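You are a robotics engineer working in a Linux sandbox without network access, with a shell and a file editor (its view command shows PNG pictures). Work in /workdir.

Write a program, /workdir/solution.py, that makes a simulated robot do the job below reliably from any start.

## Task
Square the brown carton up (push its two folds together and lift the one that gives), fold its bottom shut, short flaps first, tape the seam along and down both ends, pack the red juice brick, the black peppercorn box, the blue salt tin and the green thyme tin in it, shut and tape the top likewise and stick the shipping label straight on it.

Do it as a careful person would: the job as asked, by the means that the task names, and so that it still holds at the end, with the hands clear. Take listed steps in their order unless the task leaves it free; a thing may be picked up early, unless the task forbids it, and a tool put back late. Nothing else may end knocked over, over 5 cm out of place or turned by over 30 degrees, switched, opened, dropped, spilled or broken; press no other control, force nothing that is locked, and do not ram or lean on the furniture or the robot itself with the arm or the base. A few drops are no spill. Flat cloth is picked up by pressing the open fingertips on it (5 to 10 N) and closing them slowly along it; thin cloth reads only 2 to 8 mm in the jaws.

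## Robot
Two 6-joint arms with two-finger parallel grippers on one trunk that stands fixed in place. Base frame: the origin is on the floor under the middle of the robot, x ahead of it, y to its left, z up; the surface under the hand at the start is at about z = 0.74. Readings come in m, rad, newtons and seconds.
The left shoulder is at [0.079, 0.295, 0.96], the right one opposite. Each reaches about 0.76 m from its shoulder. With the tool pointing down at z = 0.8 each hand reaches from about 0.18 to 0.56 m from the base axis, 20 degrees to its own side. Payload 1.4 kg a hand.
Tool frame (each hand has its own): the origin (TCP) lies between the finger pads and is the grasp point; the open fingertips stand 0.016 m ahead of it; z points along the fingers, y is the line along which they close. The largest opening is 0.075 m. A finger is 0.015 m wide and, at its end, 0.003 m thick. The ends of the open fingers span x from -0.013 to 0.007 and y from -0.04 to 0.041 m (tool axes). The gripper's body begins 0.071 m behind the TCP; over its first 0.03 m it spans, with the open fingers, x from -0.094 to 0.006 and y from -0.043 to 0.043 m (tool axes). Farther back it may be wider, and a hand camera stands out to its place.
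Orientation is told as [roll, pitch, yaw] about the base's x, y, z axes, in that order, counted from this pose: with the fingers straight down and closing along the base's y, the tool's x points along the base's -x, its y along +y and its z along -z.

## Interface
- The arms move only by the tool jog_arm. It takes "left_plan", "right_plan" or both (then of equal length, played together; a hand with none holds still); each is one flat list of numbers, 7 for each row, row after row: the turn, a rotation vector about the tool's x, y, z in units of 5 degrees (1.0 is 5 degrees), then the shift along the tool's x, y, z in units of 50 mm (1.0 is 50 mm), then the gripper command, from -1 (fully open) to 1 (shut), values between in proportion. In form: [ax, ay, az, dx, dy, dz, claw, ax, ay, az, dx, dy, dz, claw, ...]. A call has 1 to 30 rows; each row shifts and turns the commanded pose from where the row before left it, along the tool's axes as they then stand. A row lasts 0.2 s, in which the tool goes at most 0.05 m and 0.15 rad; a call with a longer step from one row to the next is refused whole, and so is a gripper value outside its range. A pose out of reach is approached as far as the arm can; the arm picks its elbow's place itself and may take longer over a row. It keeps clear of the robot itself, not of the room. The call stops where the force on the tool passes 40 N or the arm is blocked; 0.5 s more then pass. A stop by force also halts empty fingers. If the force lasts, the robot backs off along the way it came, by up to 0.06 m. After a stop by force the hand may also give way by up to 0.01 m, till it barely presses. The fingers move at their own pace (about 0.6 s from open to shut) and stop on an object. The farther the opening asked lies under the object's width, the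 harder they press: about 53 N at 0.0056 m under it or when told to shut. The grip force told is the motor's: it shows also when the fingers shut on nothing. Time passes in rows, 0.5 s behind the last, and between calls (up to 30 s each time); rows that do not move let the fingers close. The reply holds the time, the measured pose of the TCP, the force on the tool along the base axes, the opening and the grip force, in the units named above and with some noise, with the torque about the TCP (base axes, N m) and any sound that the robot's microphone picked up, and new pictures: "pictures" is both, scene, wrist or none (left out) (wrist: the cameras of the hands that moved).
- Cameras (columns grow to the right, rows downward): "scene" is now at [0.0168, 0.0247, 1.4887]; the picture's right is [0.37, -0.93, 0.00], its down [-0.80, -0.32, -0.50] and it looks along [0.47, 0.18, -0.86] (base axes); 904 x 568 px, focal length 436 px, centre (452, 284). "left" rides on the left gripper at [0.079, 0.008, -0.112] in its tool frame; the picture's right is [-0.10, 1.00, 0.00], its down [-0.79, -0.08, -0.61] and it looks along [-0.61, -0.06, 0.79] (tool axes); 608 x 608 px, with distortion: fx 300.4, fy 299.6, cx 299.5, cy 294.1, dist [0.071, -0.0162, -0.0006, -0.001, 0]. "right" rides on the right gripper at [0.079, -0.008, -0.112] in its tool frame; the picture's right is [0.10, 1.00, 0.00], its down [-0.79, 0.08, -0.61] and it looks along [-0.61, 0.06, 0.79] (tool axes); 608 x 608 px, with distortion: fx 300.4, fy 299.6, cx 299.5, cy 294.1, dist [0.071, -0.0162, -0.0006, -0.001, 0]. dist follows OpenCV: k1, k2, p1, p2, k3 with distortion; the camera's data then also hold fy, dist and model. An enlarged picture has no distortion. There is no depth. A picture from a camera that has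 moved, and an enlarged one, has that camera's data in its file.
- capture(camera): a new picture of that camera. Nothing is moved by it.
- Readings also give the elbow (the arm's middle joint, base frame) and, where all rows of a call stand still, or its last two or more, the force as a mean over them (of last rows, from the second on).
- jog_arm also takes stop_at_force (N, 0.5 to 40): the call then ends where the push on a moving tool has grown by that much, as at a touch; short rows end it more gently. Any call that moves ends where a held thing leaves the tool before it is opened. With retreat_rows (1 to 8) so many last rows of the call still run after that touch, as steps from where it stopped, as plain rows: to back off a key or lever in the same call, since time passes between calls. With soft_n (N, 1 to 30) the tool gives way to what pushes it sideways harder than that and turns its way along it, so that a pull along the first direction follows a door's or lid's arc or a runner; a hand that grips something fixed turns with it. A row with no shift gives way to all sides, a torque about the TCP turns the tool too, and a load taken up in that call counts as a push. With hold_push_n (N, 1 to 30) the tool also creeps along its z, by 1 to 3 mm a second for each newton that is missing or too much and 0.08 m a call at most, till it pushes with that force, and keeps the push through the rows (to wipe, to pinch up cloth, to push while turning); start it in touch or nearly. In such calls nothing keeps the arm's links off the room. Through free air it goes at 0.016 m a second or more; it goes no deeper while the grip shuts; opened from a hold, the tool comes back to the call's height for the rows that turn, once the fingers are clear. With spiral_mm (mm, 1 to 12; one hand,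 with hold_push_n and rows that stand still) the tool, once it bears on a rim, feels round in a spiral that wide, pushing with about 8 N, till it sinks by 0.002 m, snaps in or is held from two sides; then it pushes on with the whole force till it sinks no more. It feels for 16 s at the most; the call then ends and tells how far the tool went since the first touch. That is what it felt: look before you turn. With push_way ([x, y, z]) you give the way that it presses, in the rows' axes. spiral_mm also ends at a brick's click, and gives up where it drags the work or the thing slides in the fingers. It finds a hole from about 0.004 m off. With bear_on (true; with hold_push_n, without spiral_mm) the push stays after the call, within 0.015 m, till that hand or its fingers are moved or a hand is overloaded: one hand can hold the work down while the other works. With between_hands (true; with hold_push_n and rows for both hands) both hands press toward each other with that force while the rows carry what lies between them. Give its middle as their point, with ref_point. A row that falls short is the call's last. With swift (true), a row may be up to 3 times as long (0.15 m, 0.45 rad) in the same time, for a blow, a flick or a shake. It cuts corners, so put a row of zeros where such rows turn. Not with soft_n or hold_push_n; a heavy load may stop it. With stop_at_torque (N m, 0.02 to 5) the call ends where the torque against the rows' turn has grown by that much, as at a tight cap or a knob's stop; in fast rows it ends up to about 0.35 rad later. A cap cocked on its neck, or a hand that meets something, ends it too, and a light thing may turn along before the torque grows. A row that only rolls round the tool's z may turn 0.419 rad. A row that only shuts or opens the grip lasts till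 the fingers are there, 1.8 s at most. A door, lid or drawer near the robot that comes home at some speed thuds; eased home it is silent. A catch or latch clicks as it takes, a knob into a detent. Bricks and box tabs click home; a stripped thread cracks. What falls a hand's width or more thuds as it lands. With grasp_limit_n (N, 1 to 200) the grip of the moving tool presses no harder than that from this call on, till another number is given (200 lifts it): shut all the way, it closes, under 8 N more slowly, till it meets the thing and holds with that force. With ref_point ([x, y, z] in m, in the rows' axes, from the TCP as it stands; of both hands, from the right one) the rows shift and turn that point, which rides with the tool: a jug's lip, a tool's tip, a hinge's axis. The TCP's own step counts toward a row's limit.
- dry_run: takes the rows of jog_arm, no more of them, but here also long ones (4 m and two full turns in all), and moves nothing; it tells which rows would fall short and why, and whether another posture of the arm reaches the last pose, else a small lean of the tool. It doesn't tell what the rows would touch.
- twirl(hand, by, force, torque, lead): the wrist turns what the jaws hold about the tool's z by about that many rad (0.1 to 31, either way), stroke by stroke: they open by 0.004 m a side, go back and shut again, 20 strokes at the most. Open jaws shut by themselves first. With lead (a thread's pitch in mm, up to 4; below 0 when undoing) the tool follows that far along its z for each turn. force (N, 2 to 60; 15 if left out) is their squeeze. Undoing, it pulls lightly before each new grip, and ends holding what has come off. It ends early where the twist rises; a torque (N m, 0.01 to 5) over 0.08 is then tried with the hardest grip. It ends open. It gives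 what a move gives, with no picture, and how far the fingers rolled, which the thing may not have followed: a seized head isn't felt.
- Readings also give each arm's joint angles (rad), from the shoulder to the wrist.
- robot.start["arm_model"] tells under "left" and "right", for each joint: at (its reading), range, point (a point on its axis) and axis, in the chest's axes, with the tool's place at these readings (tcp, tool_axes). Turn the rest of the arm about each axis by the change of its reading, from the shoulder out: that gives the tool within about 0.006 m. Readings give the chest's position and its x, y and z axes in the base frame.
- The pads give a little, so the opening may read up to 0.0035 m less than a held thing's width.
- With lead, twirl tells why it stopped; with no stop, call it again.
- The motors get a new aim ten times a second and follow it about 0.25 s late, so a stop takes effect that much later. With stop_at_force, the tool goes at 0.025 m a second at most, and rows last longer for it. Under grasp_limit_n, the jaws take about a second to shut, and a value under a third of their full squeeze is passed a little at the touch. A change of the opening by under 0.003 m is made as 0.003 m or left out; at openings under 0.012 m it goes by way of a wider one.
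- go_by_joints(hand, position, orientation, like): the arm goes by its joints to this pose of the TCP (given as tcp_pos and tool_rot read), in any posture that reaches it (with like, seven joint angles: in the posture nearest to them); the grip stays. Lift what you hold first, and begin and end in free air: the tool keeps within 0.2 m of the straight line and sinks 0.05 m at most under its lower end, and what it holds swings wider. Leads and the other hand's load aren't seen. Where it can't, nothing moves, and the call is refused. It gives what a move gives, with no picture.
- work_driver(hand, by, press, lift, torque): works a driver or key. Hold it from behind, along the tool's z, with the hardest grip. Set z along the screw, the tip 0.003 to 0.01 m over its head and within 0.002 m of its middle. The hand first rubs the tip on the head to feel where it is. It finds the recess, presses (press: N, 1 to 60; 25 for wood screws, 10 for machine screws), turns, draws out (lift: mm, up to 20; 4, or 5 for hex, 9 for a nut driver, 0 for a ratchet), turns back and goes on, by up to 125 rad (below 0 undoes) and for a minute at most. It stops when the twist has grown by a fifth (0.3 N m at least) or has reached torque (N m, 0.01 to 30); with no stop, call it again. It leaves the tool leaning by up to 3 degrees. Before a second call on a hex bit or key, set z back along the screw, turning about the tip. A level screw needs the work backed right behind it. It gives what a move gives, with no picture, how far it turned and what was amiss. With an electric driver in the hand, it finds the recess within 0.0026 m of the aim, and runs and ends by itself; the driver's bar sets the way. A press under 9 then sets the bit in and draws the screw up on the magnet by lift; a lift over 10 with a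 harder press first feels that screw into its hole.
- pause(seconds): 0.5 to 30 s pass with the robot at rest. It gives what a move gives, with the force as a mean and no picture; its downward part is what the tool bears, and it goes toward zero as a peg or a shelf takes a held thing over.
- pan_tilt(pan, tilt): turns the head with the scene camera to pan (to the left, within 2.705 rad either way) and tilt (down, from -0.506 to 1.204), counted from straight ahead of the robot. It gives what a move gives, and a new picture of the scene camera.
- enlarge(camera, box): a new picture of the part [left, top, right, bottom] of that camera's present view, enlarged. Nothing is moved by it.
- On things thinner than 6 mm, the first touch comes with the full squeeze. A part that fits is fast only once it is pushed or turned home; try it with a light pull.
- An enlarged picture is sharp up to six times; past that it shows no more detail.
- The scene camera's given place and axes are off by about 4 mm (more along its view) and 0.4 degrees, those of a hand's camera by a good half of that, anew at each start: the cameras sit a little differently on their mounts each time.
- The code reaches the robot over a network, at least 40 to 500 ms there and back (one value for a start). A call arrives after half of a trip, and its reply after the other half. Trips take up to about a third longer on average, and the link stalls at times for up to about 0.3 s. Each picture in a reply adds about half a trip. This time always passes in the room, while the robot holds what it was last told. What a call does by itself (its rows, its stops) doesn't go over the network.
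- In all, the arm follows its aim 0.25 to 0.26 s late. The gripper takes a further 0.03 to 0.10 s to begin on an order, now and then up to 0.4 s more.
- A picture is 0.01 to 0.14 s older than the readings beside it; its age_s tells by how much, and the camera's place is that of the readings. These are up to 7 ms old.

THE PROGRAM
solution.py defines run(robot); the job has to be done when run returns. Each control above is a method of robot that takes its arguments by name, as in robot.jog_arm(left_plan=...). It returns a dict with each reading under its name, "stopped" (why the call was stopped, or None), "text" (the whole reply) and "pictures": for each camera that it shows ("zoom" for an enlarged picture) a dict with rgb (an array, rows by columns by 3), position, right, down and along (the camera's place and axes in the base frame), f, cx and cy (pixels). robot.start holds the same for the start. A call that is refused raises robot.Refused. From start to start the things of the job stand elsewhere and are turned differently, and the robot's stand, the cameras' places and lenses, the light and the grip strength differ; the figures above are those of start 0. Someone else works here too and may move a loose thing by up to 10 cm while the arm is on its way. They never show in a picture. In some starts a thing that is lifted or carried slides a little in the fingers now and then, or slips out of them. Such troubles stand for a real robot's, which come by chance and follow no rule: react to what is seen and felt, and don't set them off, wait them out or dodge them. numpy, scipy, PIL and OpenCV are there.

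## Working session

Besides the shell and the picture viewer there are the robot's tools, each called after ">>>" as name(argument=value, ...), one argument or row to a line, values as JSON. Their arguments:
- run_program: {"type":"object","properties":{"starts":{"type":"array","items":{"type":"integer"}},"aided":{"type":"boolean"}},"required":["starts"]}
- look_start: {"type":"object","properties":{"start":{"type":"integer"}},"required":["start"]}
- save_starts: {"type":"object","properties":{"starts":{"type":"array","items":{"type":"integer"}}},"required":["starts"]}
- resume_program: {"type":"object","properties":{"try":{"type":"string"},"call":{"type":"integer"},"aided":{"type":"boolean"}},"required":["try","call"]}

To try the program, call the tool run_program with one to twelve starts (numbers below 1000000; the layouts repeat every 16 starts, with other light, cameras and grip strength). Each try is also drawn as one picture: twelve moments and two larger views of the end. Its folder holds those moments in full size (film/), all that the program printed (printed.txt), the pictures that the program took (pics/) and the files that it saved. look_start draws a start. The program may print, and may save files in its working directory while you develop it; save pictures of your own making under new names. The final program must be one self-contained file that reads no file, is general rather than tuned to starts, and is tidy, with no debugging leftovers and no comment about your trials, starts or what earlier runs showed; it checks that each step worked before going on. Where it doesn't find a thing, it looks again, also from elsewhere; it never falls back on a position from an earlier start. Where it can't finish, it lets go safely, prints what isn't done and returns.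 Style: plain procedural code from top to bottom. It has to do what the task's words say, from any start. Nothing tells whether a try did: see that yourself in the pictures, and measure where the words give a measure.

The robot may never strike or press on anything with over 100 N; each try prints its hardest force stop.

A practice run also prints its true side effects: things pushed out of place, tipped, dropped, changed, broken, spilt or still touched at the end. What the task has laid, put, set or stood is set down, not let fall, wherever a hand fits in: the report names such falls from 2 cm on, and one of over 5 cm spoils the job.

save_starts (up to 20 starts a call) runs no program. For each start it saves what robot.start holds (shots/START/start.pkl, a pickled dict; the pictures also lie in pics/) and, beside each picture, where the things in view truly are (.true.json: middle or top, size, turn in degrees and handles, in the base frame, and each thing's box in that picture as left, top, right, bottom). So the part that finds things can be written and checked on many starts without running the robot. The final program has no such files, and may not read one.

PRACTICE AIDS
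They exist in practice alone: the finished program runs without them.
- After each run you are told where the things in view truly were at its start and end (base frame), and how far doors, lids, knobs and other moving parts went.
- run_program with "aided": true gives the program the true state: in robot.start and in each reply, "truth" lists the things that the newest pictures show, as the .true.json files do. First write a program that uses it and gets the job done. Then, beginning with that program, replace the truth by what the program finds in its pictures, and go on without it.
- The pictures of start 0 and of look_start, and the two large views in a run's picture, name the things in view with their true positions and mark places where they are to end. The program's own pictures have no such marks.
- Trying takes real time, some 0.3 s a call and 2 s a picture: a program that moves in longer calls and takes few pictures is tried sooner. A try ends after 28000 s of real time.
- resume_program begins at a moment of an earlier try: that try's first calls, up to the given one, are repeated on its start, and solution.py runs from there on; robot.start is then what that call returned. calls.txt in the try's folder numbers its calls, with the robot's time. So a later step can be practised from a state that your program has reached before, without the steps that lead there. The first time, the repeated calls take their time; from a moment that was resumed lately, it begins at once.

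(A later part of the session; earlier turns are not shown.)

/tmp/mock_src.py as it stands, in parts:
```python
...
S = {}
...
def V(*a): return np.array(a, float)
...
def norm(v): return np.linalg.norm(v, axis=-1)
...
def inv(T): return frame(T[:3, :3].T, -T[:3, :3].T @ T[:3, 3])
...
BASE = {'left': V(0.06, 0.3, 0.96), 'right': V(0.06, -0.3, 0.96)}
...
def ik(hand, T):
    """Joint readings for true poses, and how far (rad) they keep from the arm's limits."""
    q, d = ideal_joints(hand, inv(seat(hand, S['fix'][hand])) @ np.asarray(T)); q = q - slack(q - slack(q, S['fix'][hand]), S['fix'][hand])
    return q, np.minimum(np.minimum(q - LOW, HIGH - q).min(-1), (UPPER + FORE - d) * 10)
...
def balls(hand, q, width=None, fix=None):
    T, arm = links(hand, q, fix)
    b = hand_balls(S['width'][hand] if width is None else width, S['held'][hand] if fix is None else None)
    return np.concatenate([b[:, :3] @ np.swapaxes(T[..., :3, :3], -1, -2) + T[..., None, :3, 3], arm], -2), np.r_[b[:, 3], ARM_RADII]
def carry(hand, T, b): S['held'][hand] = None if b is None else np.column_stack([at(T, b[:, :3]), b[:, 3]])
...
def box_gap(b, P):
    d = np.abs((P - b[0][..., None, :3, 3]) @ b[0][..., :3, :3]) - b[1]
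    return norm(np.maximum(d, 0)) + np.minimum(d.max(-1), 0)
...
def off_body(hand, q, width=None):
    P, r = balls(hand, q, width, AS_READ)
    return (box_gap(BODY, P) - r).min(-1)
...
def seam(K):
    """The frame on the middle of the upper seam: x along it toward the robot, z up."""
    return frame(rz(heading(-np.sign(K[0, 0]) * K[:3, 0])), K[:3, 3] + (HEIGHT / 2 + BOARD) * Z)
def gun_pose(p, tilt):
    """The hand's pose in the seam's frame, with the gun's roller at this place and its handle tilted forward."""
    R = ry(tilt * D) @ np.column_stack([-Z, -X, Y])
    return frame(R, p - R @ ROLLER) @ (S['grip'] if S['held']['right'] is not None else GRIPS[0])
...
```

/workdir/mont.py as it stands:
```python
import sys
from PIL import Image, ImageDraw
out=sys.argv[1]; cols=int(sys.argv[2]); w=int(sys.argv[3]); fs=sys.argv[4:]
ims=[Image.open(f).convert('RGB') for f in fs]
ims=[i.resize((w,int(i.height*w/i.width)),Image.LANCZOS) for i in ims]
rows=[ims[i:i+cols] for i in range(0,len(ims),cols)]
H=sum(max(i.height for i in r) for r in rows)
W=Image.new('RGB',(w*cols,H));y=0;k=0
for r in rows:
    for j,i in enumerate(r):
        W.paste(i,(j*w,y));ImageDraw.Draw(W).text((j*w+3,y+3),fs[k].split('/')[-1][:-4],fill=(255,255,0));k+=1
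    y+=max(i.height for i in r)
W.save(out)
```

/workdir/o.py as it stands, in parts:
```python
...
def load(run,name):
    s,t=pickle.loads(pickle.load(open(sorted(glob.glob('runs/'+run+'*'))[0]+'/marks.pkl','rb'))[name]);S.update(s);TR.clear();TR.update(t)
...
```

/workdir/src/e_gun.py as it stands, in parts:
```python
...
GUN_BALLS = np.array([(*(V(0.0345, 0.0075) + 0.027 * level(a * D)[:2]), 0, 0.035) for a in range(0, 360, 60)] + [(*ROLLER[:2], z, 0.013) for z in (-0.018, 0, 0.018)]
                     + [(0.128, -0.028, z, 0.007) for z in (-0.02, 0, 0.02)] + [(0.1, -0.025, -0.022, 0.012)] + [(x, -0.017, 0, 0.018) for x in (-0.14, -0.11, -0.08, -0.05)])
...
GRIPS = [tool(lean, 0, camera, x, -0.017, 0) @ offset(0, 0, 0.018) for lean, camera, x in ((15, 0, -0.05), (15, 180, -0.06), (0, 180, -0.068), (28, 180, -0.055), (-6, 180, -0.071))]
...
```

```bash
cd /workdir && grep -v chose runs/118_start98/log.txt | awk '/BEGIN taping the top/{f=1} f' | grep -v "^   T" | cut -c1-200 | head -150
```

```text
BEGIN taping the top 927 1629
STEP placed_step 927 1629
  at gun 0.75 [ 0.232 -0.444  0.769] 52 err [-1  4  0] 0.5
#929 t=1634.6 r p=[ 0.2166 -0.493   0.8328] F=[ 1.   0.7 -1.3] o=0.0549
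  at gun 0.94 [ 0.234 -0.443  0.769] 51 err [1 5 0] 0.3
#931 t=1636.5 r p=[ 0.2169 -0.4894  0.791 ] F=[ 1.3  0.8 -1.7] o=0.0549
#932 t=1637.4 r p=[ 0.2179 -0.4887  0.7912] F=[ 1.2  0.7 -1.6] o=0.0549
#933 t=1638.9 r p=[ 0.2194 -0.4928  0.7529] F=[ 0.5  0.7 -1.5] o=0.0549
#934 t=1639.8 r p=[ 0.2184 -0.4894  0.7512] F=[ 0.3  0.8 -1.3] o=0.0549
#935 t=1640.7 r p=[ 0.2182 -0.4881  0.7509] F=[-0.   0.7 -0.7] o=0.0549
#936 t=1641.8 r p=[ 0.2182 -0.4881  0.7508] F=[-0.1  0.7 -0.5] o=0.0218
#937 t=1643.5 r p=[ 0.2172 -0.4866  0.8234] F=[-2.6 -1.2  6.3] o=0.0218
   gun lifted off (array([-4., -2., -0.]), 0, 0) F [-1.2 -0.4  1.1] o 0.0218
#938 t=1647.1 l p=[ 0.3844 -0.0036  0.923 ] F=[ 0.4 -0.3 -0.6] o=0.0750
#939 t=1648.2 l p=[ 0.3885 -0.0101  0.9147] F=[ 0.5 -0.3 -2.1] o=0.0750
#940 t=1649.1 l p=[ 0.386  -0.0082  0.9071] F=[ 0.3 -0.2 -1.2] o=0.0750
#941 t=1650.4 l p=[ 0.3837 -0.0066  0.8857] F=[ 0.1 -0.1 -1.7] o=0.0750
       l [0.072 0.    0.034] [-0.1  0.  -1.7] r [ 0.03   0.507 -0.028] [1.8 2.1 6.1]
#942 t=1651.7 l p=[ 0.3827 -0.0057  0.8744] F=[ 0.2 -0.1 -5.1] o=0.0641
       l [ 0.074 -0.     0.023] [-0.2 -0.  -5.1] r [ 0.029  0.507 -0.028] [1.8 2.1 6.1]
#943 t=1653.2 l p=[ 0.3808 -0.0055  0.8614] F=[-0.1  0.2 -8.3] o=0.0498
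       l [0.075 0.    0.01 ] [ 0.2 -0.1 -8.3] r [ 0.029  0.507 -0.027] [1.8 2.  6. ]
#944 t=1654.8 l p=[ 0.3805 -0.0034  0.8453] F=[  0.   -0.1 -14.7] o=0.0434
       l [ 0.077 -0.001 -0.006] [ -0.    0.  -14.7] r [ 0.029  0.507 -0.027] [1.8 1.9 5.8]
  track 0.72 [-0.    -0.002  0.   ] -0.6
  == tracked front wall err [-0.  1. -0.] K [ 0.451 -0.034  0.795] long axis 155.4 skew 87.5 [[90, 90, 90, 90], [90, 90, 90, 90]]
#946 t=1662.0 r p=[ 0.6274 -0.1119  1.0419] F=[ 0.6  1.3 -0.3] o=0.0218
#947 t=1663.3 r p=[ 0.6181 -0.0984  0.9945] F=[ 1.   2.  -0.8] o=0.0218
#948 t=1664.7 r p=[ 0.5944 -0.084   0.9816] F=[ 0.4 -0.2  1. ] o=0.0218 | l p=[ 0.3805 -0.0037  0.8454] F=[  0.1  -0.  -14.7] o=0.0437
  roller [-0.124  0.007 -0.057] [-0.128  0.    -0.045] 3 [0. 0. 0.] [-0.2  0.8  2.1] L [ 0.077  0.002 -0.006] []
#949 t=1665.8 r p=[ 0.5963 -0.0837  0.9901] F=[-0.3 -0.4  1.2] o=0.0218 | l p=[ 0.3802 -0.0044  0.8455] F=[  0.2   0.1 -14.7] o=0.0437
  roller [-0.128  0.002 -0.049] [-0.128  0.    -0.045] 3 [0.1 0.1 1.6] [0.  1.  2.3] L [ 0.076  0.002 -0.006] []
#950 t=1666.7 r p=[ 0.5973 -0.0828  0.9918] F=[-1.1 -1.1  1.5] o=0.0218 | l p=[ 0.3804 -0.0041  0.8454] F=[  0.3   0.1 -14.7] o=0.0437
  roller [-0.129 -0.    -0.048] [-0.128  0.    -0.045] 3 [0.2 0.3 2.2] [0.1 1.4 2.7] L [ 0.076  0.002 -0.006] []
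#951 t=1669.0 r p=[ 0.5884 -0.0787  0.9861] F=[-8.7 -1.2 -1.3] o=0.0218 | l p=[ 0.3829 -0.0033  0.8459] F=[  4.3  -2.1 -14.8] o=0.0437 heard: rip
  roller [-0.114  0.002 -0.052] [-0.124  0.    -0.045] 3 [6. 0. 0.] [4.5 1.5 1.2] L [ 0.074  0.    -0.005] ['heard: rip']
#952 t=1670.1 r p=[ 0.5831 -0.0766  0.9928] F=[-9.5 -0.8 -0.6] o=0.0218 | l p=[ 0.3829 -0.0033  0.8459] F=[  4.3  -2.1 -14.8] o=0.0437
  roller [-0.112  0.    -0.047] [-0.114  0.    -0.044] 3 [6. 0. 2.] [5.1 1.2 2.3] L [ 0.074  0.    -0.005] []
#953 t=1671.0 r p=[ 0.5812 -0.0755  1.0009] F=[-10.1  -1.3  -0.9] o=0.0218 | l p=[ 0.3829 -0.0032  0.8458] F=[  4.3  -1.9 -14.7] o=0.0437 heard: rip
  roller [-0.112 -0.001 -0.039] [-0.112  0.    -0.039] 3 [6.  0.2 2.3] [5.3 1.7 2.4] L [ 0.075  0.    -0.005] ['heard: rip']
#954 t=1672.0 r p=[ 0.5797 -0.0761  1.005 ] F=[-10.7  -1.9  -0.8] o=0.0218 | l p=[ 0.3831 -0.0031  0.8459] F=[  4.4  -1.8 -14.8] o=0.0437
  roller [-0.112  0.    -0.035] [-0.112  0.    -0.031] 3 [6.  0.5 2.5] [5.6 2.7 3.5] L [ 0.074  0.    -0.005] []
#955 t=1672.9 r p=[ 0.5793 -0.0763  1.0102] F=[-11.1  -2.2  -0.6] o=0.0218 | l p=[ 0.383  -0.0029  0.8459] F=[  4.6  -1.5 -14.8] o=0.0437
  roller [-0.112  0.001 -0.03 ] [-0.112  0.    -0.027] 3 [6.  0.8 3.1] [5.7 2.9 3.8] L [ 0.075 -0.    -0.005] []
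#956 t=1673.8 r p=[ 0.5789 -0.0764  1.017 ] F=[-11.2  -2.3  -0.8] o=0.0218 | l p=[ 0.3831 -0.0029  0.8459] F=[  4.6  -1.3 -14.8] o=0.0437 heard: rip
  roller [-0.111  0.    -0.023] [-0.112  0.    -0.022] 3 [6.  1.1 3.5] [5.7 3.  3.8] L [ 0.074 -0.    -0.005] ['heard: rip']
#957 t=1674.7 r p=[ 0.5792 -0.0761  1.0247] F=[-11.3  -2.3  -0.6] o=0.0218 | l p=[ 0.3831 -0.0029  0.8459] F=[  4.7  -1.2 -14.8] o=0.0437
  roller [-0.112 -0.    -0.015] [-0.111  0.    -0.015] 3 [6.  1.2 3.7] [5.8 2.9 3.8] L [ 0.074 -0.    -0.005] []
#958 t=1676.6 r p=[ 0.5819 -0.0775  1.0247] F=[-1.3 -0.1  0.2] o=0.0218 | l p=[ 0.3801 -0.0046  0.8456] F=[  0.3  -0.1 -14.7] o=0.0437
  roller [-0.117  0.    -0.015] [-0.112 -0.    -0.015] 3 [0.5 0.  1.5] [0.8 1.1 1.7] L [ 0.077  0.003 -0.006] []
#959 t=1677.9 r p=[ 0.5809 -0.0781  1.0428] F=[-1.5 -1.8  1.1] o=0.0218 | l p=[ 0.3802 -0.0041  0.8456] F=[ -0.    0.1 -14.7] o=0.0437
  roller [-0.111  0.007  0.004] [-0.112  0.     0.022] 3 [0. 0. 0.] [0.4 2.5 3.4] L [ 0.077  0.002 -0.006] []
#960 t=1679.0 r p=[ 0.5785 -0.0766  1.0555] F=[-1.4 -1.3  1.9] o=0.0218 | l p=[ 0.381  -0.0034  0.8456] F=[  0.5   0.6 -14.7] o=0.0437
  roller [-0.108  0.004  0.016] [-0.112  0.     0.022] 3 [0.4 0.9 2.8] [0.3 1.6 3.4] L [ 0.076  0.001 -0.006] []
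#961 t=1680.0 r p=[ 0.5787 -0.0758  1.0605] F=[-1.1 -1.1  1.8] o=0.0218 | l p=[ 0.3805 -0.0038  0.8455] F=[  0.5   0.4 -14.7] o=0.0437
  roller [-0.109  0.001  0.021] [-0.112  0.     0.022] 3 [0.4 0.7 3.4] [0.1 1.5 3.2] L [ 0.076  0.002 -0.006] []
#962 t=1681.5 r p=[ 0.5613 -0.0679  1.0478] F=[-0.2 -0.7  0.8] o=0.0218 | l p=[ 0.38   -0.0043  0.8456] F=[ -0.    0.1 -14.7] o=0.0437
  roller [-0.087  0.005  0.009] [-0.09  0.    0.02] 3 [0. 0. 0.] [-0.1  1.1  1.9] L [ 0.077  0.002 -0.006] []
#963 t=1682.6 r p=[ 0.5607 -0.0671  1.0544] F=[-0.6 -0.7  1.3] o=0.0218 | l p=[ 0.381  -0.0031  0.8454] F=[  0.2   0.2 -14.7] o=0.0437
  roller [-0.088  0.003  0.015] [-0.09  0.    0.02] 3 [0.1 0.4 1.6] [0.1 0.9 2.3] L [ 0.076  0.001 -0.006] []
#964 t=1684.7 r p=[ 0.5586 -0.0667  1.0436] F=[ 0.9  0.7 -5.2] o=0.0218 | l p=[ 0.3804 -0.0041  0.8453] F=[  0.1   0.  -14.6] o=0.0437 heard: rip
  roller [-0.083  0.004  0.005] [-0.09   0.     0.011] 3 [ 0.1  0.  -6. ] [-0.   0.2 -5.5] L [ 0.076  0.002 -0.006] ['heard: rip']
#965 t=1686.0 r p=[ 0.5422 -0.0576  1.0443] F=[ 0.2  1.  -5.8] o=0.0218 | l p=[ 0.3805 -0.0044  0.8453] F=[  0.5  -0.1 -14.6] o=0.0437 heard: rip
  roller [-0.069  0.001  0.005] [-0.069  0.     0.005] 3 [ 0.7  0.  -6. ] [ 0.6 -0.2 -6.1] L [ 0.076  0.002 -0.006] ['heard: rip']
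#966 t=1687.3 r p=[ 0.5288 -0.0507  1.0446] F=[-0.1  0.6 -5.9] o=0.0218 | l p=[ 0.3807 -0.0042  0.8454] F=[  0.4  -0.3 -14.6] o=0.0437 heard: rip
  roller [-0.054 -0.     0.005] [-0.055  0.     0.005] 3 [ 0.7 -0.2 -6. ] [ 0.6  0.2 -5.9] L [ 0.076  0.002 -0.006] ['heard: rip']
#967 t=1688.4 r p=[ 0.5288 -0.0514  1.0436] F=[ 0.9  0.5 -7.8] o=0.0218
  roller [-0.055 -0.     0.004] [-0.054 -0.     0.005] 3 [-0. -0. -8.] [ 0.   0.8 -7.7] L [ 0.076  0.002 -0.006] []
#968 t=1689.9 l p=[ 0.3822 -0.005   0.8482] F=[ 0.4 -0.3  0.6] o=0.0440
#969 t=1691.4 l p=[0.3655 0.0022 0.9007] F=[-0.6  0.5  3.8] o=0.0440
#970 t=1694.4 l p=[0.2664 0.3658 1.1788] F=[ 0.7 -0.5 -0.8] o=0.0440
  track 0.78 [0.001 0.001 0.   ] 0.3
  == tracked front wall err [-1.  1. -0.] K [ 0.45  -0.035  0.795] long axis 155.7 skew 87.5 [[90, 90, 90, 90], [90, 90, 90, 90]]
#972 t=1696.1 r p=[ 0.5157 -0.0457  1.0446] F=[-0.3  0.3 -6.3] o=0.0218 heard: rip
  roller [-0.041 -0.001  0.005] [-0.042  0.     0.004] 3 [ 0.7  0.  -6. ] [ 0.6  0.6 -6. ] L [ 0.332 -0.289  0.327] ['heard: rip']
#973 t=1697.6 r p=[ 0.4852 -0.0314  1.0455] F=[ 0.2  0.4 -6.3] o=0.0218 heard: rip
  roller [-0.018  0.     0.005] [-0.027  0.     0.005] 8 [ 0.7  0.2 -6. ] [ 0.   0.  -6.7] L [ 0.332 -0.289  0.327] ['heard: rip']
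#974 t=1699.5 r p=[ 0.4408 -0.0117  1.0442] F=[-1.  -0.3 -6. ] o=0.0218 heard: rip
  roller [-0.003  0.     0.004] [-0.004  0.     0.005] 17 [ 0.3  0.1 -6. ] [ 0.2  0.3 -5.9] L [ 0.332 -0.289  0.327] ['heard: rip']
#975 t=1701.0 r p=[0.4116 0.0023 1.0407] F=[-1.8 -0.7 -5.6] o=0.0218 heard: rip
  roller [0.01  0.    0.004] [0.011 0.    0.004] 22 [ 0.2  0.1 -6. ] [ 0.3  0.  -5.9] L [ 0.333 -0.289  0.327] ['heard: rip']
#976 t=1702.5 r p=[0.3841 0.0143 1.0359] F=[-2.4 -1.  -5.7] o=0.0218 heard: rip
  roller [0.023 0.    0.004] [0.024 0.    0.004] 28 [ 0.3  0.1 -6. ] [ 0.5  0.4 -5.7] L [ 0.333 -0.289  0.327] ['heard: rip']
#977 t=1703.7 r p=[0.3725 0.0194 1.0333] F=[-2.7 -0.7 -5.7] o=0.0218
  roller [0.029 0.001 0.003] [0.03  0.    0.004] 30 [ 0.4  0.3 -6. ] [ 0.5 -0.1 -6.2] L [ 0.333 -0.289  0.327] []
  track 0.81 [ 0.006 -0.001  0.   ] 0.5
  == tracked front wall err [-7.  4. -0.] K [ 0.445 -0.032  0.795] long axis 156.2 skew 87.5 [[90, 90, 90, 90], [90, 90, 90, 90]]
#979 t=1705.3 r p=[0.3516 0.0291 1.0306] F=[-2.4 -0.1 -5.8] o=0.0218 heard: rip
  roller [ 0.039 -0.001  0.003] [0.037 0.    0.003] 32 [ 0.7  0.  -6. ] [ 0.1 -0.7 -6.7] L [ 0.324 -0.292  0.327] ['heard: rip']
#980 t=1707.1 r p=[0.3198 0.0438 1.0214] F=[-3.3 -0.4 -5.5] o=0.0218 heard: rip
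  roller [ 0.055 -0.001  0.003] [0.053 0.    0.003] 39 [ 0.5 -0.2 -6. ] [-0.1 -1.  -7. ] L [ 0.324 -0.292  0.327] ['heard: rip']
#981 t=1708.6 r p=[0.2905 0.0546 1.0123] F=[-0.2  2.7 -6.4] o=0.0218 heard: rip
  roller [0.071 0.001 0.003] [0.069 0.    0.003] 44 [ 0.4 -0.1 -6. ] [-1.6 -2.3 -8.1] L [ 0.324 -0.292  0.327] ['heard: rip']
#982 t=1710.1 r p=[0.2625 0.0682 0.9993] F=[-1.5  1.  -4.9] o=0.0218
  roller [ 0.085 -0.001  0.003] [0.085 0.    0.003] 51 [-0.5 -1.1 -6. ] [-0.1 -0.6 -5.7] L [ 0.324 -0.292  0.327] []
#983 t=1711.2 r p=[0.2448 0.0748 0.9966] F=[ 0.4  3.5 -6.2] o=0.0218 heard: rip
  roller [ 0.101 -0.     0.003] [0.099 0.    0.003] 52 [-0.1 -0.6 -6. ] [-2.1 -2.5 -7.9] L [ 0.325 -0.292  0.327] ['heard: rip']
#984 t=1715.2 l p=[ 0.4619 -0.0184  0.8859] F=[-0.5 -0.3  0.4] o=0.0498
#985 t=1716.3 l p=[ 0.4625 -0.0194  0.8523] F=[-0.3 -0.7  0. ] o=0.0498
#986 t=1718.4 l p=[ 0.4598 -0.016   0.8437] F=[ -0.1  -0.1 -14.3] o=0.0498
#987 t=1720.1 r p=[0.2243 0.0811 1.0005] F=[ 0.9  3.  -2. ] o=0.0218 | l p=[ 0.4602 -0.0158  0.8438] F=[ -0.1  -0.2 -14.4] o=0.0498
  roller [0.116 0.005 0.013] [0.127 0.    0.003] 52 [0. 0. 0.] [ 0.8 -0.2 -1.8] L [-0.007 -0.021 -0.007] []
#988 t=1721.0 r p=[0.221  0.0835 0.9992] F=[ 0.8  4.  -2.6] o=0.0218 | l p=[ 0.4608 -0.0161  0.8436] F=[  0.3  -0.6 -14.4] o=0.0498
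  roller [0.121 0.002 0.01 ] [0.127 0.    0.003] 52 [ 0.7 -0.3 -1. ] [ 0.5 -1.  -2.9] L [-0.008 -0.021 -0.008] []
#989 t=1722.0 r p=[0.2188 0.0861 0.9988] F=[ 0.6  4.5 -3.1] o=0.0218 | l p=[ 0.4603 -0.017   0.8441] F=[ -0.1  -1.  -14.3] o=0.0498
  roller [ 0.126 -0.001  0.008] [0.127 0.    0.003] 52 [ 0.5 -1.1 -2.1] [-0.5 -2.2 -4.3] L [-0.008 -0.02  -0.007] []
  track 0.73 [-0.006 -0.     0.   ] -0.9
  == tracked front wall err [-0.  1. -0.] K [ 0.451 -0.034  0.795] long axis 155.4 skew 87.5 [[90, 90, 90, 90], [90, 90, 90, 90]]
#991 t=1723.7 r p=[0.2294 0.0962 0.9918] F=[ 2.5  4.1 -3.7] o=0.0218 | l p=[ 0.4607 -0.0159  0.8439] F=[ -0.3  -0.  -14.3] o=0.0498
  roller [ 0.124 -0.016  0.003] [ 0.127 -0.006 -0.023] 52 [0. 0. 0.] [-1.9 -2.3 -4.9] L [-0.001 -0.021 -0.007] []
#992 t=1724.8 r p=[0.229  0.0973 0.9889] F=[ 2.5  4.9 -5.8] o=0.0218 | l p=[ 0.4585 -0.0164  0.8437] F=[ -1.7  -0.4 -14.2] o=0.0498
  roller [ 0.125 -0.017 -0.   ] [ 0.127 -0.006 -0.023] 52 [-1.3 -1.5 -3.5] [-3.  -3.4 -7.9] L [ 0.    -0.019 -0.008] []
#993 t=1725.9 r p=[0.2289 0.0979 0.9852] F=[ 1.6  4.4 -7.3] o=0.0218 | l p=[ 0.4585 -0.0168  0.844 ] F=[ -2.6  -0.5 -14.1] o=0.0498
  roller [ 0.126 -0.017 -0.004] [ 0.127 -0.006 -0.023] 52 [-2.  -2.1 -6.1] [-2.8 -3.  -9.4] L [ 0.    -0.019 -0.007] []
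#994 t=1727.0 r p=[0.2213 0.1003 0.9656] F=[ 1.2  0.7 -6.2] o=0.0218 | l p=[ 0.4584 -0.0166  0.8438] F=[ -2.4  -0.4 -14.1] o=0.0498
  roller [ 0.145 -0.015 -0.033] [ 0.127 -0.006 -0.023] 52 [-2.  -1.8 -7.8] [-3.1 -1.4 -7.4] L [ 0.    -0.019 -0.007] []
#995 t=1728.2 r p=[0.2196 0.0906 0.941 ] F=[ 2.7 -1.1 -2. ] o=0.0218 | l p=[ 0.4593 -0.0156  0.8438] F=[ -1.5   0.9 -14.2] o=0.0498
  roller [ 0.144  0.008 -0.058] [ 0.127 -0.006 -0.023] 52 [-1.7  0.4 -5.5] [-3.3 -0.3 -2.2] L [-0.    -0.02  -0.007] []
#996 t=1729.9 r p=[0.2318 0.0872 0.9558] F=[ 7.3 -0.6 -0.7] o=0.0218 | l p=[ 0.4577 -0.0157  0.8435] F=[ -4.6   2.1 -13.9] o=0.0498 heard: rip
  roller [ 0.118  0.005 -0.031] [ 0.122 -0.006 -0.023] 52 [-6. -0. -0.] [-5.3 -0.5 -0.1] L [ 0.001 -0.02  -0.008] ['heard: rip']
#997 t=1731.6 r p=[0.2255 0.1008 0.9707] F=[ 3.   2.3 -1.6] o=0.0218 | l p=[ 0.4612 -0.0159  0.8439] F=[ -0.3   0.  -14.4] o=0.0498
  roller [ 0.135 -0.015 -0.023] [ 0.127 -0.011 -0.023] 52 [0. 0. 0.] [-1.5 -0.9 -1.6] L [-0.002 -0.021 -0.007] []
#998 t=1732.5 r p=[0.2269 0.1001 0.9709] F=[ 3.9  2.8 -1.9] o=0.0218 | l p=[ 0.4587 -0.0163  0.8438] F=[ -1.6  -0.1 -14.2] o=0.0498
  roller [ 0.133 -0.015 -0.022] [ 0.127 -0.011 -0.023] 52 [-1.4 -1.  -0.9] [-2.5 -1.5 -2. ] L [ 0.    -0.019 -0.007] []
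#999 t=1734.1 r p=[0.2413 0.0932 0.9834] F=[ 6.8  0.8 -4.1] o=0.0218 | l p=[ 0.4579 -0.0157  0.8435] F=[ -4.4   1.9 -14. ] o=0.0498
  roller [ 0.106 -0.011  0.001] [ 0.122 -0.011 -0.023] 52 [-6. -0. -0.] [-5.6 -0.9 -4.2] L [ 0.001 -0.02  -0.008] []
#1000 t=1735.8 r p=[0.2279 0.0948 0.9857] F=[-2.6 -1.4 -2.4] o=0.0218 | l p=[ 0.461  -0.0157  0.8441] F=[ -0.2  -0.1 -14.5] o=0.0498
  roller [ 0.126 -0.014 -0.004] [ 0.127 -0.    -0.023] 52 [0. 0. 0.] [-0.2 -0.2 -3.3] L [-0.002 -0.021 -0.007] []
#1001 t=1737.1 r p=[0.222  0.0925 0.9707] F=[-0.5 -1.  -2.5] o=0.0218 | l p=[ 0.4626 -0.0144  0.8436] F=[  1.    0.5 -14.5] o=0.0498
  roller [ 0.137 -0.006 -0.025] [ 0.127 -0.    -0.023] 52 [ 1.1  1.6 -0.9] [-2.  -0.8 -3.4] L [-0.003 -0.023 -0.008] []
#1002 t=1738.0 r p=[0.2221 0.0911 0.968 ] F=[ 1.  -0.8 -2.3] o=0.0218 | l p=[ 0.4621 -0.0146  0.8438] F=[ -0.2   0.9 -14.4] o=0.0498
  roller [ 0.136 -0.003 -0.027] [ 0.127 -0.    -0.023] 52 [-0.   1.2 -1.2] [-2.7 -0.8 -3. ] L [-0.002 -0.022 -0.007] []
#1003 t=1738.9 r p=[0.2223 0.0908 0.9675] F=[ 2.1 -0.6 -2.2] o=0.0218 | l p=[ 0.461  -0.0144  0.8438] F=[ -0.9   0.7 -14.5] o=0.0498
  roller [ 0.135 -0.002 -0.027] [ 0.127 -0.    -0.023] 52 [-1.1  0.8 -1.2] [-3.5 -1.1 -2.9] L [-0.001 -0.022 -0.007] []
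#1004 t=1739.8 r p=[0.2235 0.0897 0.9678] F=[ 3.1 -0.  -2.3] o=0.0218 | l p=[ 0.4596 -0.0154  0.8438] F=[ -1.6   0.7 -14.4] o=0.0498
  roller [ 0.132 -0.001 -0.025] [ 0.127 -0.    -0.023] 52 [-2.1  0.3 -1.2] [-3.9 -1.3 -2.9] L [-0.    -0.021 -0.007] []
#1005 t=1741.1 r p=[0.2323 0.0866 0.9787] F=[ 6.9 -0.2 -3.2] o=0.0218 | l p=[ 0.458  -0.0156  0.8439] F=[ -4.6   2.1 -14. ] o=0.0498 heard: rip
  roller [ 0.113 -0.002 -0.005] [ 0.122 -0.    -0.023] 52 [-6. -0. -0.] [-5.5 -0.5 -3.1] L [ 0.001 -0.02  -0.007] ['heard: rip']
#1006 t=1742.0 r p=[0.2577 0.0687 0.9847] F=[ 0.9 -1.4 -3.8] o=0.0218 | l p=[ 0.4579 -0.0156  0.8438] F=[ -4.6   2.1 -14. ] o=0.0498
  roller [0.08  0.016 0.005] [ 0.113 -0.    -0.014] 52 [-6. -0. -2.] [-3.5 -0.3 -4.6] L [ 0.001 -0.02  -0.007] []
TROUBLE the roller has run off the carton
#1007 t=1743.8 l p=[ 0.4599 -0.0181  0.848 ] F=[-0.5  0.5 -0.7] o=0.0616
#1008 t=1745.5 l p=[ 0.4654 -0.0025  0.9071] F=[-0.6  0.5  0. ] o=0.0619
#1009 t=1754.5 r p=[ 0.5057 -0.4034  1.1885] F=[ 1.6  0.3 -0.6] o=0.0218 heard: snap
#1010 t=1759.2 r p=[ 0.2171 -0.4933  0.8313] F=[ 1.1  1.1 -0.7] o=0.0218
#1011 t=1760.7 r p=[ 0.2156 -0.4921  0.7663] F=[ 1.   0.9 -0.8] o=0.0218
#1012 t=1761.6 r p=[ 0.2173 -0.4883  0.7553] F=[ 1.5  1.  -1.1] o=0.0218
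#1013 t=1762.5 r p=[ 0.219  -0.4883  0.7548] F=[ 0.9  0.8 -0.2] o=0.0218
#1014 t=1763.6 r p=[ 0.2189 -0.4926  0.7526] F=[ 0.4  0.8 -1. ] o=0.0218
#1015 t=1765.6 r p=[ 0.219  -0.4925  0.7529] F=[ 0.5  0.8 -1.3] o=0.0459
```

```bash
cd /workdir && for s in 114 130 103; do echo == $s; grep -v chose runs/118_start$s/log.txt | awk '/BEGIN taping the top/{f=1} f' | grep -E "roller|tracked|TROUBLE|gun lifted|rip rip" | awk '/ 52 /{f=1} f' | cut -c1-170 | head -24; done; echo; grep -v chose runs/118_start98/log.txt | awk '/BEGIN taping the top/{f=1} f' | grep -E "TROUBLE|STEP|gun lifted|measured|tape shows" | cut -c1-170
```

```text
== 114
  roller [ 0.09  -0.     0.003] [0.091 0.    0.002] 52 [-0.2 -0.8 -6. ] [ 0.3 -0.7 -4.6] L [ 0.367 -0.226  0.332] ['heard: rip']
  roller [0.1   0.001 0.003] [0.102 0.    0.003] 52 [-0.1 -0.6 -6. ] [ 0.7 -0.2 -4.8] L [ 0.367 -0.226  0.332] []
  roller [ 0.128 -0.001  0.004] [0.13  0.    0.003] 52 [0. 0. 0.] [0.9 0.8 1.1] L [ 0.019 -0.042 -0.006] []
  == tracked front wall err [ 0. -1. -0.] K [ 0.451 -0.026  0.795] long axis 146.2 skew 87.8 [[90, 90, 90, 90], [90, 90, 90, 90]]
  roller [ 0.132 -0.01  -0.016] [ 0.13  -0.006 -0.023] 52 [0. 0. 0.] [-0.3 -0.9  0.4] L [ 0.02  -0.042 -0.006] []
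  roller [ 0.131 -0.008 -0.02 ] [ 0.13  -0.006 -0.023] 52 [-0.6 -0.4 -1.1] [-0.5 -0.9 -0.2] L [ 0.02  -0.041 -0.006] []
  roller [ 0.112  0.003 -0.017] [ 0.125 -0.006 -0.023] 52 [-6. -0. -0.] [-5.4 -1.5 -0.1] L [ 0.022 -0.041 -0.006] ['heard: rip']
  roller [ 0.109  0.008 -0.036] [ 0.112  0.    -0.026] 52 [-6. -0. -2.] [-4.4  0.1  0.4] L [ 0.022 -0.041 -0.006] ['heard: rip']
  roller [ 0.109  0.004 -0.043] [ 0.109  0.    -0.045] 52 [-6.  -0.5 -1.4] [-6.2 -2.5 -0.6] L [ 0.022 -0.041 -0.006] []
  roller [ 0.11   0.002 -0.051] [ 0.109  0.    -0.051] 52 [-6.  -2.  -2.5] [-5.5 -2.7 -1. ] L [ 0.022 -0.04  -0.006] ['heard: rip']
 rip rip rip rip rip rip rip rip rip rip rip rip rip rip rip
  roller [ 0.11   0.001 -0.054] [ 0.11   0.002 -0.051] 44 [-4. -0. -0.] [-2.8  0.8  1.6] L [ 0.022 -0.041 -0.006] []
  roller [ 0.112  0.    -0.052] [ 0.11   0.002 -0.051] 36 [-4. -0. -0.] [-3.7 -0.2  0.3] L [ 0.022 -0.041 -0.006] ['heard: snap']
  roller [ 0.138  0.001 -0.05 ] [ 0.14   0.002 -0.051] 36 [0. 0. 0.] [0.6 1.  1.7] L [ 0.02  -0.041 -0.006] []
TROUBLE stopped in row 5 (right hand): the held thing left the tool; the commanded pose is now the measured one
   gun lifted off (array([-3.,  2., -1.]), 0, 1) F [-1.2 -1.9  2.6] o 0.0218
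== 130
  roller [ 0.098 -0.001  0.004] [0.098 0.    0.004] 52 [-0.8 -1.5 -6. ] [-0.3 -0.9 -5.3] L [ 0.333 -0.264  0.336] []
  roller [ 0.123  0.006 -0.001] [0.126 0.    0.004] 52 [0. 0. 0.] [1.2 1.1 1.3] L [ 0.02  -0.042 -0.003] []
  == tracked front wall err [ 2.  1. -0.] K [ 0.452 -0.023  0.795] long axis 152.1 skew 87.5 [[90, 90, 90, 90], [90, 90, 90, 90]]
  roller [ 0.124 -0.    -0.024] [ 0.126 -0.006 -0.022] 52 [0. 0. 0.] [ 0.3 -0.1  0.5] L [ 0.022 -0.042 -0.003] []
  roller [ 0.126 -0.004 -0.024] [ 0.126 -0.006 -0.022] 52 [-0.7 -1.2 -0.5] [-0.4 -0.7 -0. ] L [ 0.022 -0.041 -0.003] []
  roller [ 0.111  0.006 -0.02 ] [ 0.121 -0.006 -0.022] 52 [-6. -0. -0.] [-6.7 -2.2 -1.4] L [ 0.024 -0.041 -0.004] ['heard: rip']
  roller [ 0.123 -0.005 -0.025] [ 0.126 -0.012 -0.022] 52 [0. 0. 0.] [-0.1 -0.5 -0.2] L [ 0.022 -0.041 -0.003] []
  roller [ 0.126 -0.01  -0.023] [ 0.126 -0.012 -0.022] 52 [-0.4 -0.9 -0.2] [-0.2 -0.6 -0.1] L [ 0.022 -0.041 -0.003] []
  roller [ 0.111 -0.001 -0.02 ] [ 0.121 -0.012 -0.022] 52 [-6. -0. -0.] [-6.4 -1.8 -1.3] L [ 0.025 -0.041 -0.004] []
  roller [ 0.11   0.014 -0.043] [ 0.111 -0.    -0.029] 52 [-6. -0. -2.] [-5.6 -0.8 -0.7] L [ 0.024 -0.041 -0.003] ['heard: rip']
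  roller [ 0.11   0.008 -0.054] [ 0.11  0.   -0.05] 52 [-6.  -0.9 -1.4] [-7.1 -2.9 -1.6] L [ 0.024 -0.041 -0.003] []
  == tracked front wall err None K [ 0.452 -0.023  0.795] long axis 152.2 skew 87.5 [[90, 90, 90, 90], [90, 90, 90, 90]]
  roller [ 0.124 -0.001 -0.048] [ 0.126 -0.006 -0.046] 52 [0. 0. 0.] [ 0.  -0.   0.3] L [ 0.021 -0.042 -0.003] []
  roller [ 0.125 -0.003 -0.047] [ 0.126 -0.006 -0.046] 52 [-0.3 -0.7 -0.1] [-0.7 -1.  -0.2] L [ 0.022 -0.041 -0.003] []
  roller [ 0.11   0.008 -0.043] [ 0.121 -0.006 -0.046] 52 [-7.5 -0.  -0. ] [-8.3 -2.4 -1.4] L [ 0.025 -0.041 -0.004] ['heard: rip']
  roller [ 0.123 -0.007 -0.046] [ 0.126 -0.014 -0.046] 52 [0. 0. 0.] [-1.1 -1.7 -1.1] L [ 0.022 -0.042 -0.003] ['heard: rip']
  roller [ 0.126 -0.012 -0.047] [ 0.126 -0.014 -0.046] 52 [-1.3 -1.9 -1.2] [-0.7 -1.3 -0.7] L [ 0.022 -0.041 -0.003] []
  roller [ 0.11  -0.002 -0.045] [ 0.121 -0.014 -0.046] 52 [-7.5 -0.  -0. ] [-7.4 -1.4 -0.4] L [ 0.026 -0.041 -0.005] []
 rip rip rip rip rip rip rip rip rip rip rip rip rip rip rip rip rip
  roller [ 0.111 -0.001 -0.046] [ 0.11  -0.002 -0.045] 44 [-4. -0. -0.] [-4.  -0.6 -0.4] L [ 0.023 -0.041 -0.003] []
  roller [ 0.112 -0.002 -0.047] [ 0.11  -0.002 -0.045] 36 [-4. -0. -0.] [-3.2  0.6 -0.1] L [ 0.023 -0.041 -0.003] ['heard: snap']
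  roller [ 0.138  0.004 -0.05 ] [ 0.14  -0.002 -0.045] 36 [0. 0. 0.] [0.7 0.9 1.3] L [ 0.022 -0.041 -0.003] []
   gun lifted off (array([-7., -2.,  1.]), 0, 1) F [-0.7 -0.5  0.8] o 0.0217
== 103
  roller [ 0.091 -0.002  0.006] [0.089 0.    0.006] 52 [ 0.1 -0.6 -6. ] [ 0.4 -0.2 -4.8] L [ 0.328 -0.236  0.353] ['heard: rip']
  roller [0.095 0.    0.006] [0.096 0.    0.006] 52 [ 0.  -0.5 -6. ] [ 0.5 -0.1 -5. ] L [ 0.328 -0.236  0.353] []
  roller [0.12  0.002 0.005] [0.124 0.    0.006] 52 [0. 0. 0.] [1.9 1.9 1.7] L [-0.004 -0.04  -0.005] []
  == tracked front wall err [ 2. -0. -0.] K [ 0.44  -0.036  0.795] long axis 147.5 skew 90.4 [[90, 90, 90, 90], [90, 90, 90, 90]]
  roller [ 0.124 -0.005 -0.018] [ 0.124 -0.006 -0.02 ] 52 [0. 0. 0.] [ 0.4 -0.   0.8] L [-0.004 -0.04  -0.005] []
  roller [ 0.113 -0.001 -0.017] [ 0.119 -0.006 -0.02 ] 52 [-6. -0. -0.] [-6.2 -1.4 -0.7] L [-0.003 -0.039 -0.004] ['heard: rip']
  roller [ 0.113  0.007 -0.033] [ 0.113 -0.    -0.026] 52 [-6. -0. -2.] [-6.9 -1.7 -1.5] L [-0.003 -0.039 -0.005] ['heard: rip']
  roller [ 0.114  0.006 -0.048] [ 0.113  0.    -0.042] 52 [-6.  -0.7 -1.8] [-6.8 -2.  -1.3] L [-0.003 -0.039 -0.005] ['heard: rip']
 rip rip rip rip rip rip rip rip rip rip rip rip rip rip rip rip rip
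  roller [ 0.114  0.004 -0.051] [ 0.114  0.006 -0.048] 44 [-4. -0. -0.] [-3.5  0.5  0.3] L [-0.003 -0.04  -0.005] []
  roller [ 0.116  0.003 -0.049] [ 0.114  0.006 -0.048] 36 [-4. -0. -0.] [-3.8  0.2 -0.1] L [-0.003 -0.04  -0.005] ['heard: snap']
  roller [ 0.141  0.01  -0.053] [ 0.144  0.006 -0.048] 36 [0. 0. 0.] [1.  1.3 1.6] L [-0.004 -0.04  -0.005] []
   gun lifted off (array([-3.,  0., -0.]), -1, 1) F [-3.9 -0.1  3.3] o 0.0218

STEP placed_step 927 1629
   gun lifted off (array([-4., -2., -0.]), 0, 0) F [-1.2 -0.4  1.1] o 0.0218
TROUBLE the roller has run off the carton
  == measured 0.80 front wall err [-1.  1. -0.] K [ 0.448 -0.034  0.795] long axis 155.9 skew 87.7 [[90, 90, 90, 90], [89, -61, 84, 90]]
STEP placed_step 1020 1775
STEP <lambda> 1020 1775
TROUBLE the flap is not in the hand
  == measured 0.80 front wall err [-1.  1. -0.] K [ 0.448 -0.034  0.795] long axis 155.9 skew 87.8 [[90, 90, 90, 90], [88, -63, 83, 90]]
   gun lifted off (array([-5., -1., -1.]), 0, 0) F [-1.9 -1.1  1.6] o 0.0218
TROUBLE the roller has run off the carton
  == measured 0.79 front wall err [-1. -0. -0.] K [ 0.448 -0.033  0.795] long axis 155.5 skew 87.8 [[90, 90, 90, 90], [88, -61, 84, 90]]
STEP placed_step 1118 1929
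   gun lifted off (array([-4., -1., -1.]), 0, 0) F [-2.  -1.1  1.5] o 0.0218
TROUBLE the roller has run off the carton
  == measured 0.81 front wall err [-1. -0. -0.] K [ 0.447 -0.031  0.795] long axis 155.5 skew 87.8 [[90, 90, 90, 90], [87, -61, 84, 90]]
STEP placed_step 1204 2063
   gun lifted off (array([-5., -1., -1.]), -1, 0) F [-1.8 -1.1  1.6] o 0.0218
TROUBLE the roller has run off the carton
  == measured 0.81 front wall err [-1.  1. -0.] K [ 0.446 -0.03   0.795] long axis 155.1 skew 87.8 [[90, 90, 90, 90], [86, -61, 83, 90]]
TROUBLE the roller has run off the carton
```

```bash
cd /workdir && grep  "chose\|search\|calibrated\|BEGIN\|^head" runs/118_start98/log.txt | awk '/calibrated|^head/{print} /BEGIN taping the top/{f=1} f' | head -12 | cut -c1-220; echo; grep  "chose\|search\|calibrated\|BEGIN" runs/118_start114/log.txt | awk '/calibrated/{print} /BEGIN taping the top/{f=1} f' | head -10 | cut -c1-220; grep -c "has run off" runs/1[01]*_start*/log.txt | grep -v ":0"
```

```text
head 0.94 [-0.1  -0.04 -0.2 ] [-0.2  4.8 -1.9]
calibrated left 150 0.7 [ 0.1  0.7 -1.1  1.4 -0.3  2.9] [ 0.   -0.05  0.03 -0.03  0.03  0.  ] [-0.4 -1.3  0. ] [  2.  -1. -10.]
calibrated right 367 0.78 [-0.1  0.3  0.6  1.9 -0.2  0. ] [ 0.    0.02 -0.28  0.04  0.12  0.  ] [ 0.1 -1.3 -0. ] [ 8.  2. -6.]
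BEGIN taping the top 927 1629
  chose right [] 0.012 {}
  chose left [0.07, 0, 20, 180, 180] 0.015 {}
  chose left [0.02, -0.036, 20, 90, 0] 0.0108 {'arm': ((0.011), 0)}
  chose right [] 0.015 {}
  chose right [] 0.012 {}
  chose left [0.07, 0, 20, 180, 180] 0.015 {}
  chose left [0.02, -0.036, 20, 90, 0] 0.0108 {'arm': ((0.011), 0)}
  chose right [] 0.012 {}

calibrated left 143 0.7 [ 0.2 -0.4 -0.1  0.9 -0.2  3. ] [ 0.   -0.05 -0.13 -0.01 -0.07  0.  ] [ 0.3 -0.6  0.1] [ 1. -2. -7.]
calibrated right 371 0.73 [ 0.   0.2  1.   1.  -0.2  0.2] [ 0.    0.05 -0.13  0.05  0.08  0.  ] [ 0.1 -1.   0. ] [11. -0. -1.]
BEGIN taping the top 1011 1768
  chose right [] 0.012 {}
  chose left [0.07, 0, 20, 180, 180] 0.015 {}
  chose left [0.02, -0.036, 20, 90, 0] 0.0108 {'reach': ((0.13), 0, [-0.4, 1.0, 0.8, 1.4, -0.4, -1.5]), 'arm': ((0.011), 0)}
  chose right [] 0.015 {}
  chose right [] 0.012 {}
  chose left [0.07, 0, 20, 180, 180] 0.015 {}
  chose left [0.02, -0.036, 20, 90, 0] 0.0108 {'reach': ((0.13), 0, [-0.4, 1.0, 0.8, 1.4, -0.4, -1.5]), 'arm': ((0.011), 0)}
runs/101_start45/log.txt:1
runs/118_start98/log.txt:6
```

```bash
cd /workdir && ls runs/118_start98/ | grep fit_9[6-9]; ls runs/118_start98/film; cat o.py | head -30
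```

```text
fit_971.jpg
fit_978.jpg
fit_990.jpg
00_0s.png
01_53s.png
02_152s.png
03_435s.png
04_636s.png
05_898s.png
06_1144s.png
07_1300s.png
08_1439s.png
09_1777s.png
10_2033s.png
11_2213s.png
# offline helper: from o import *; load('082_start10','surveyed'); p=pic(file)
import json,glob,time,sys,pickle,re
for f in sorted(glob.glob('src/*.py')): exec(compile(open(f).read(),f,'exec'),globals())
def P(*a): print(*a)
def load(run,name):
    s,t=pickle.loads(pickle.load(open(sorted(glob.glob('runs/'+run+'*'))[0]+'/marks.pkl','rb'))[name]);S.update(s);TR.clear();TR.update(t)
def joints(h): return S['aim'][h]
def pic(f):
    p=json.load(open(f[:-4]+'.json'));p={k:(np.array(v) if isinstance(v,list) else v) for k,v in p.items()};p['rgb']=cv2.imread(f)[:,:,::-1].copy();p=picture(p)
    if 'zoom' in f or 'scene' in f: p['T']=p['T']@nudge(S.get('head',np.zeros(6)))
    return p
def zoom_of(d,n):
    calls=[int(l.split()[0]) for l in open(d+'/calls.txt') if 'enlarge' in l];files=sorted(glob.glob(d+'/pics/*_zoom.png'),key=lambda f:int(f.split('/')[-1].split('_')[0]))
    return files[max(k for k,c in enumerate(calls) if c<=n)]
def put(n,x,y,t): set_thing(n,frame(rz(t*D),V(x,y,TABLE+(KINDS[n][1] if n in KINDS else ITEMS[n][2]/2))))
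def layout(lay,loose=False):
    load('107_start81','s1'); S.update(apart=0.005,quiet=True,missed=[]); S['fix']={h:np.zeros(24) for h in HANDS}
    if lay in '89': put('table',0.346,-0.337,-45); put('label',0.496,-0.141,-45); put('leaflet',0.392,-0.467,-45); put('gun',0.02,-0.485,-34); C=place(0.251,-0.18,-45*D)
    else: put('table',0.452,-0.377,-45); put('label',0.627,-0.218,-38); put('leaflet',0.477,-0.514,-45); put('gun',0.162,-0.557,-44); C=place(0.368,-0.245,-76*D)
    set_carton(lying(C,2*D),2*D,np.zeros((2,4)))
    if not loose:
        for n in ('gun',*ITEMS): S['things'].pop(n); S['at'].pop(n)
def opening(h): return S['width'][h]
def scene(f):
    p=json.load(open(f[:-4]+'.json'));p={k:(np.array(v) if isinstance(v,list) else v) for k,v in p.items()};p['rgb']=cv2.imread(f)[:,:,::-1].copy()
    return view('scene',p)
```

```bash
cd /workdir && python mont.py m.png 2 700 runs/118_start98/fit_978.jpg runs/118_start98/fit_990.jpg && python - <<'E'
from o import *
load('118_start98','s9'); S['quiet']=True
K=S['K']; H=seam(K); S['grip']=GRIPS[0]; carry('right',inv(GRIPS[0]),GUN_BALLS)
for x,z,t in ((0.07,0.003,44),(0.1,0.003,52),(0.126,0.003,52),(0.126,-0.023,52),(0.11,-0.05,52)):
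    T=H@gun_pose(V(x,0,z),t); q,m=ik('right',T); Pp,r=balls('right',q,0.022)
    print(np.round(q,2),round(m,2),{n:round(min((box_gap(b,Pp)-r).min() for b in S['things'][n]),3) for n in ('plate','mast')},round((norm(Pp-BASE['left'])-r-0.068).min(),3),round(off_body('right',q,0.022),3), np.round(Pp[-10:][[2,3,7,8]],2).tolist())
E
```

```text
[ 1.13 -0.26  2.56 -0.59 -0.15 -0.74] 0.49 {'plate': np.float64(0.115), 'mast': np.float64(0.129)} 0.23 0.115 [[0.04, -0.34, 1.21], [0.07, -0.29, 1.24], [0.14, -0.14, 1.09], [0.18, -0.06, 1.14]]
[ 1.36 -0.17  2.61 -0.74 -0.41 -0.83] 0.45 {'plate': np.float64(0.076), 'mast': np.float64(0.08)} 0.174 0.077 [[0.06, -0.32, 1.21], [0.07, -0.26, 1.23], [0.1, -0.12, 1.06], [0.12, -0.04, 1.11]]
[ 1.46 -0.14  2.58 -0.73 -0.5  -0.81] 0.47 {'plate': np.float64(0.062), 'mast': np.float64(0.055)} 0.156 0.066 [[0.06, -0.31, 1.22], [0.07, -0.25, 1.23], [0.09, -0.11, 1.07], [0.09, -0.03, 1.11]]
[ 1.47 -0.05  2.64 -0.88 -0.5  -0.81] 0.42 {'plate': np.float64(0.041), 'mast': np.float64(0.055)} 0.147 0.042 [[0.06, -0.29, 1.22], [0.07, -0.22, 1.23], [0.09, -0.11, 1.04], [0.09, -0.03, 1.09]]
[ 1.41  0.06  2.7  -1.05 -0.45 -0.82] 0.36 {'plate': np.float64(0.031), 'mast': np.float64(0.07)} 0.152 0.032 [[0.07, -0.26, 1.22], [0.08, -0.2, 1.22], [0.1, -0.12, 1.01], [0.11, -0.03, 1.06]]
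```

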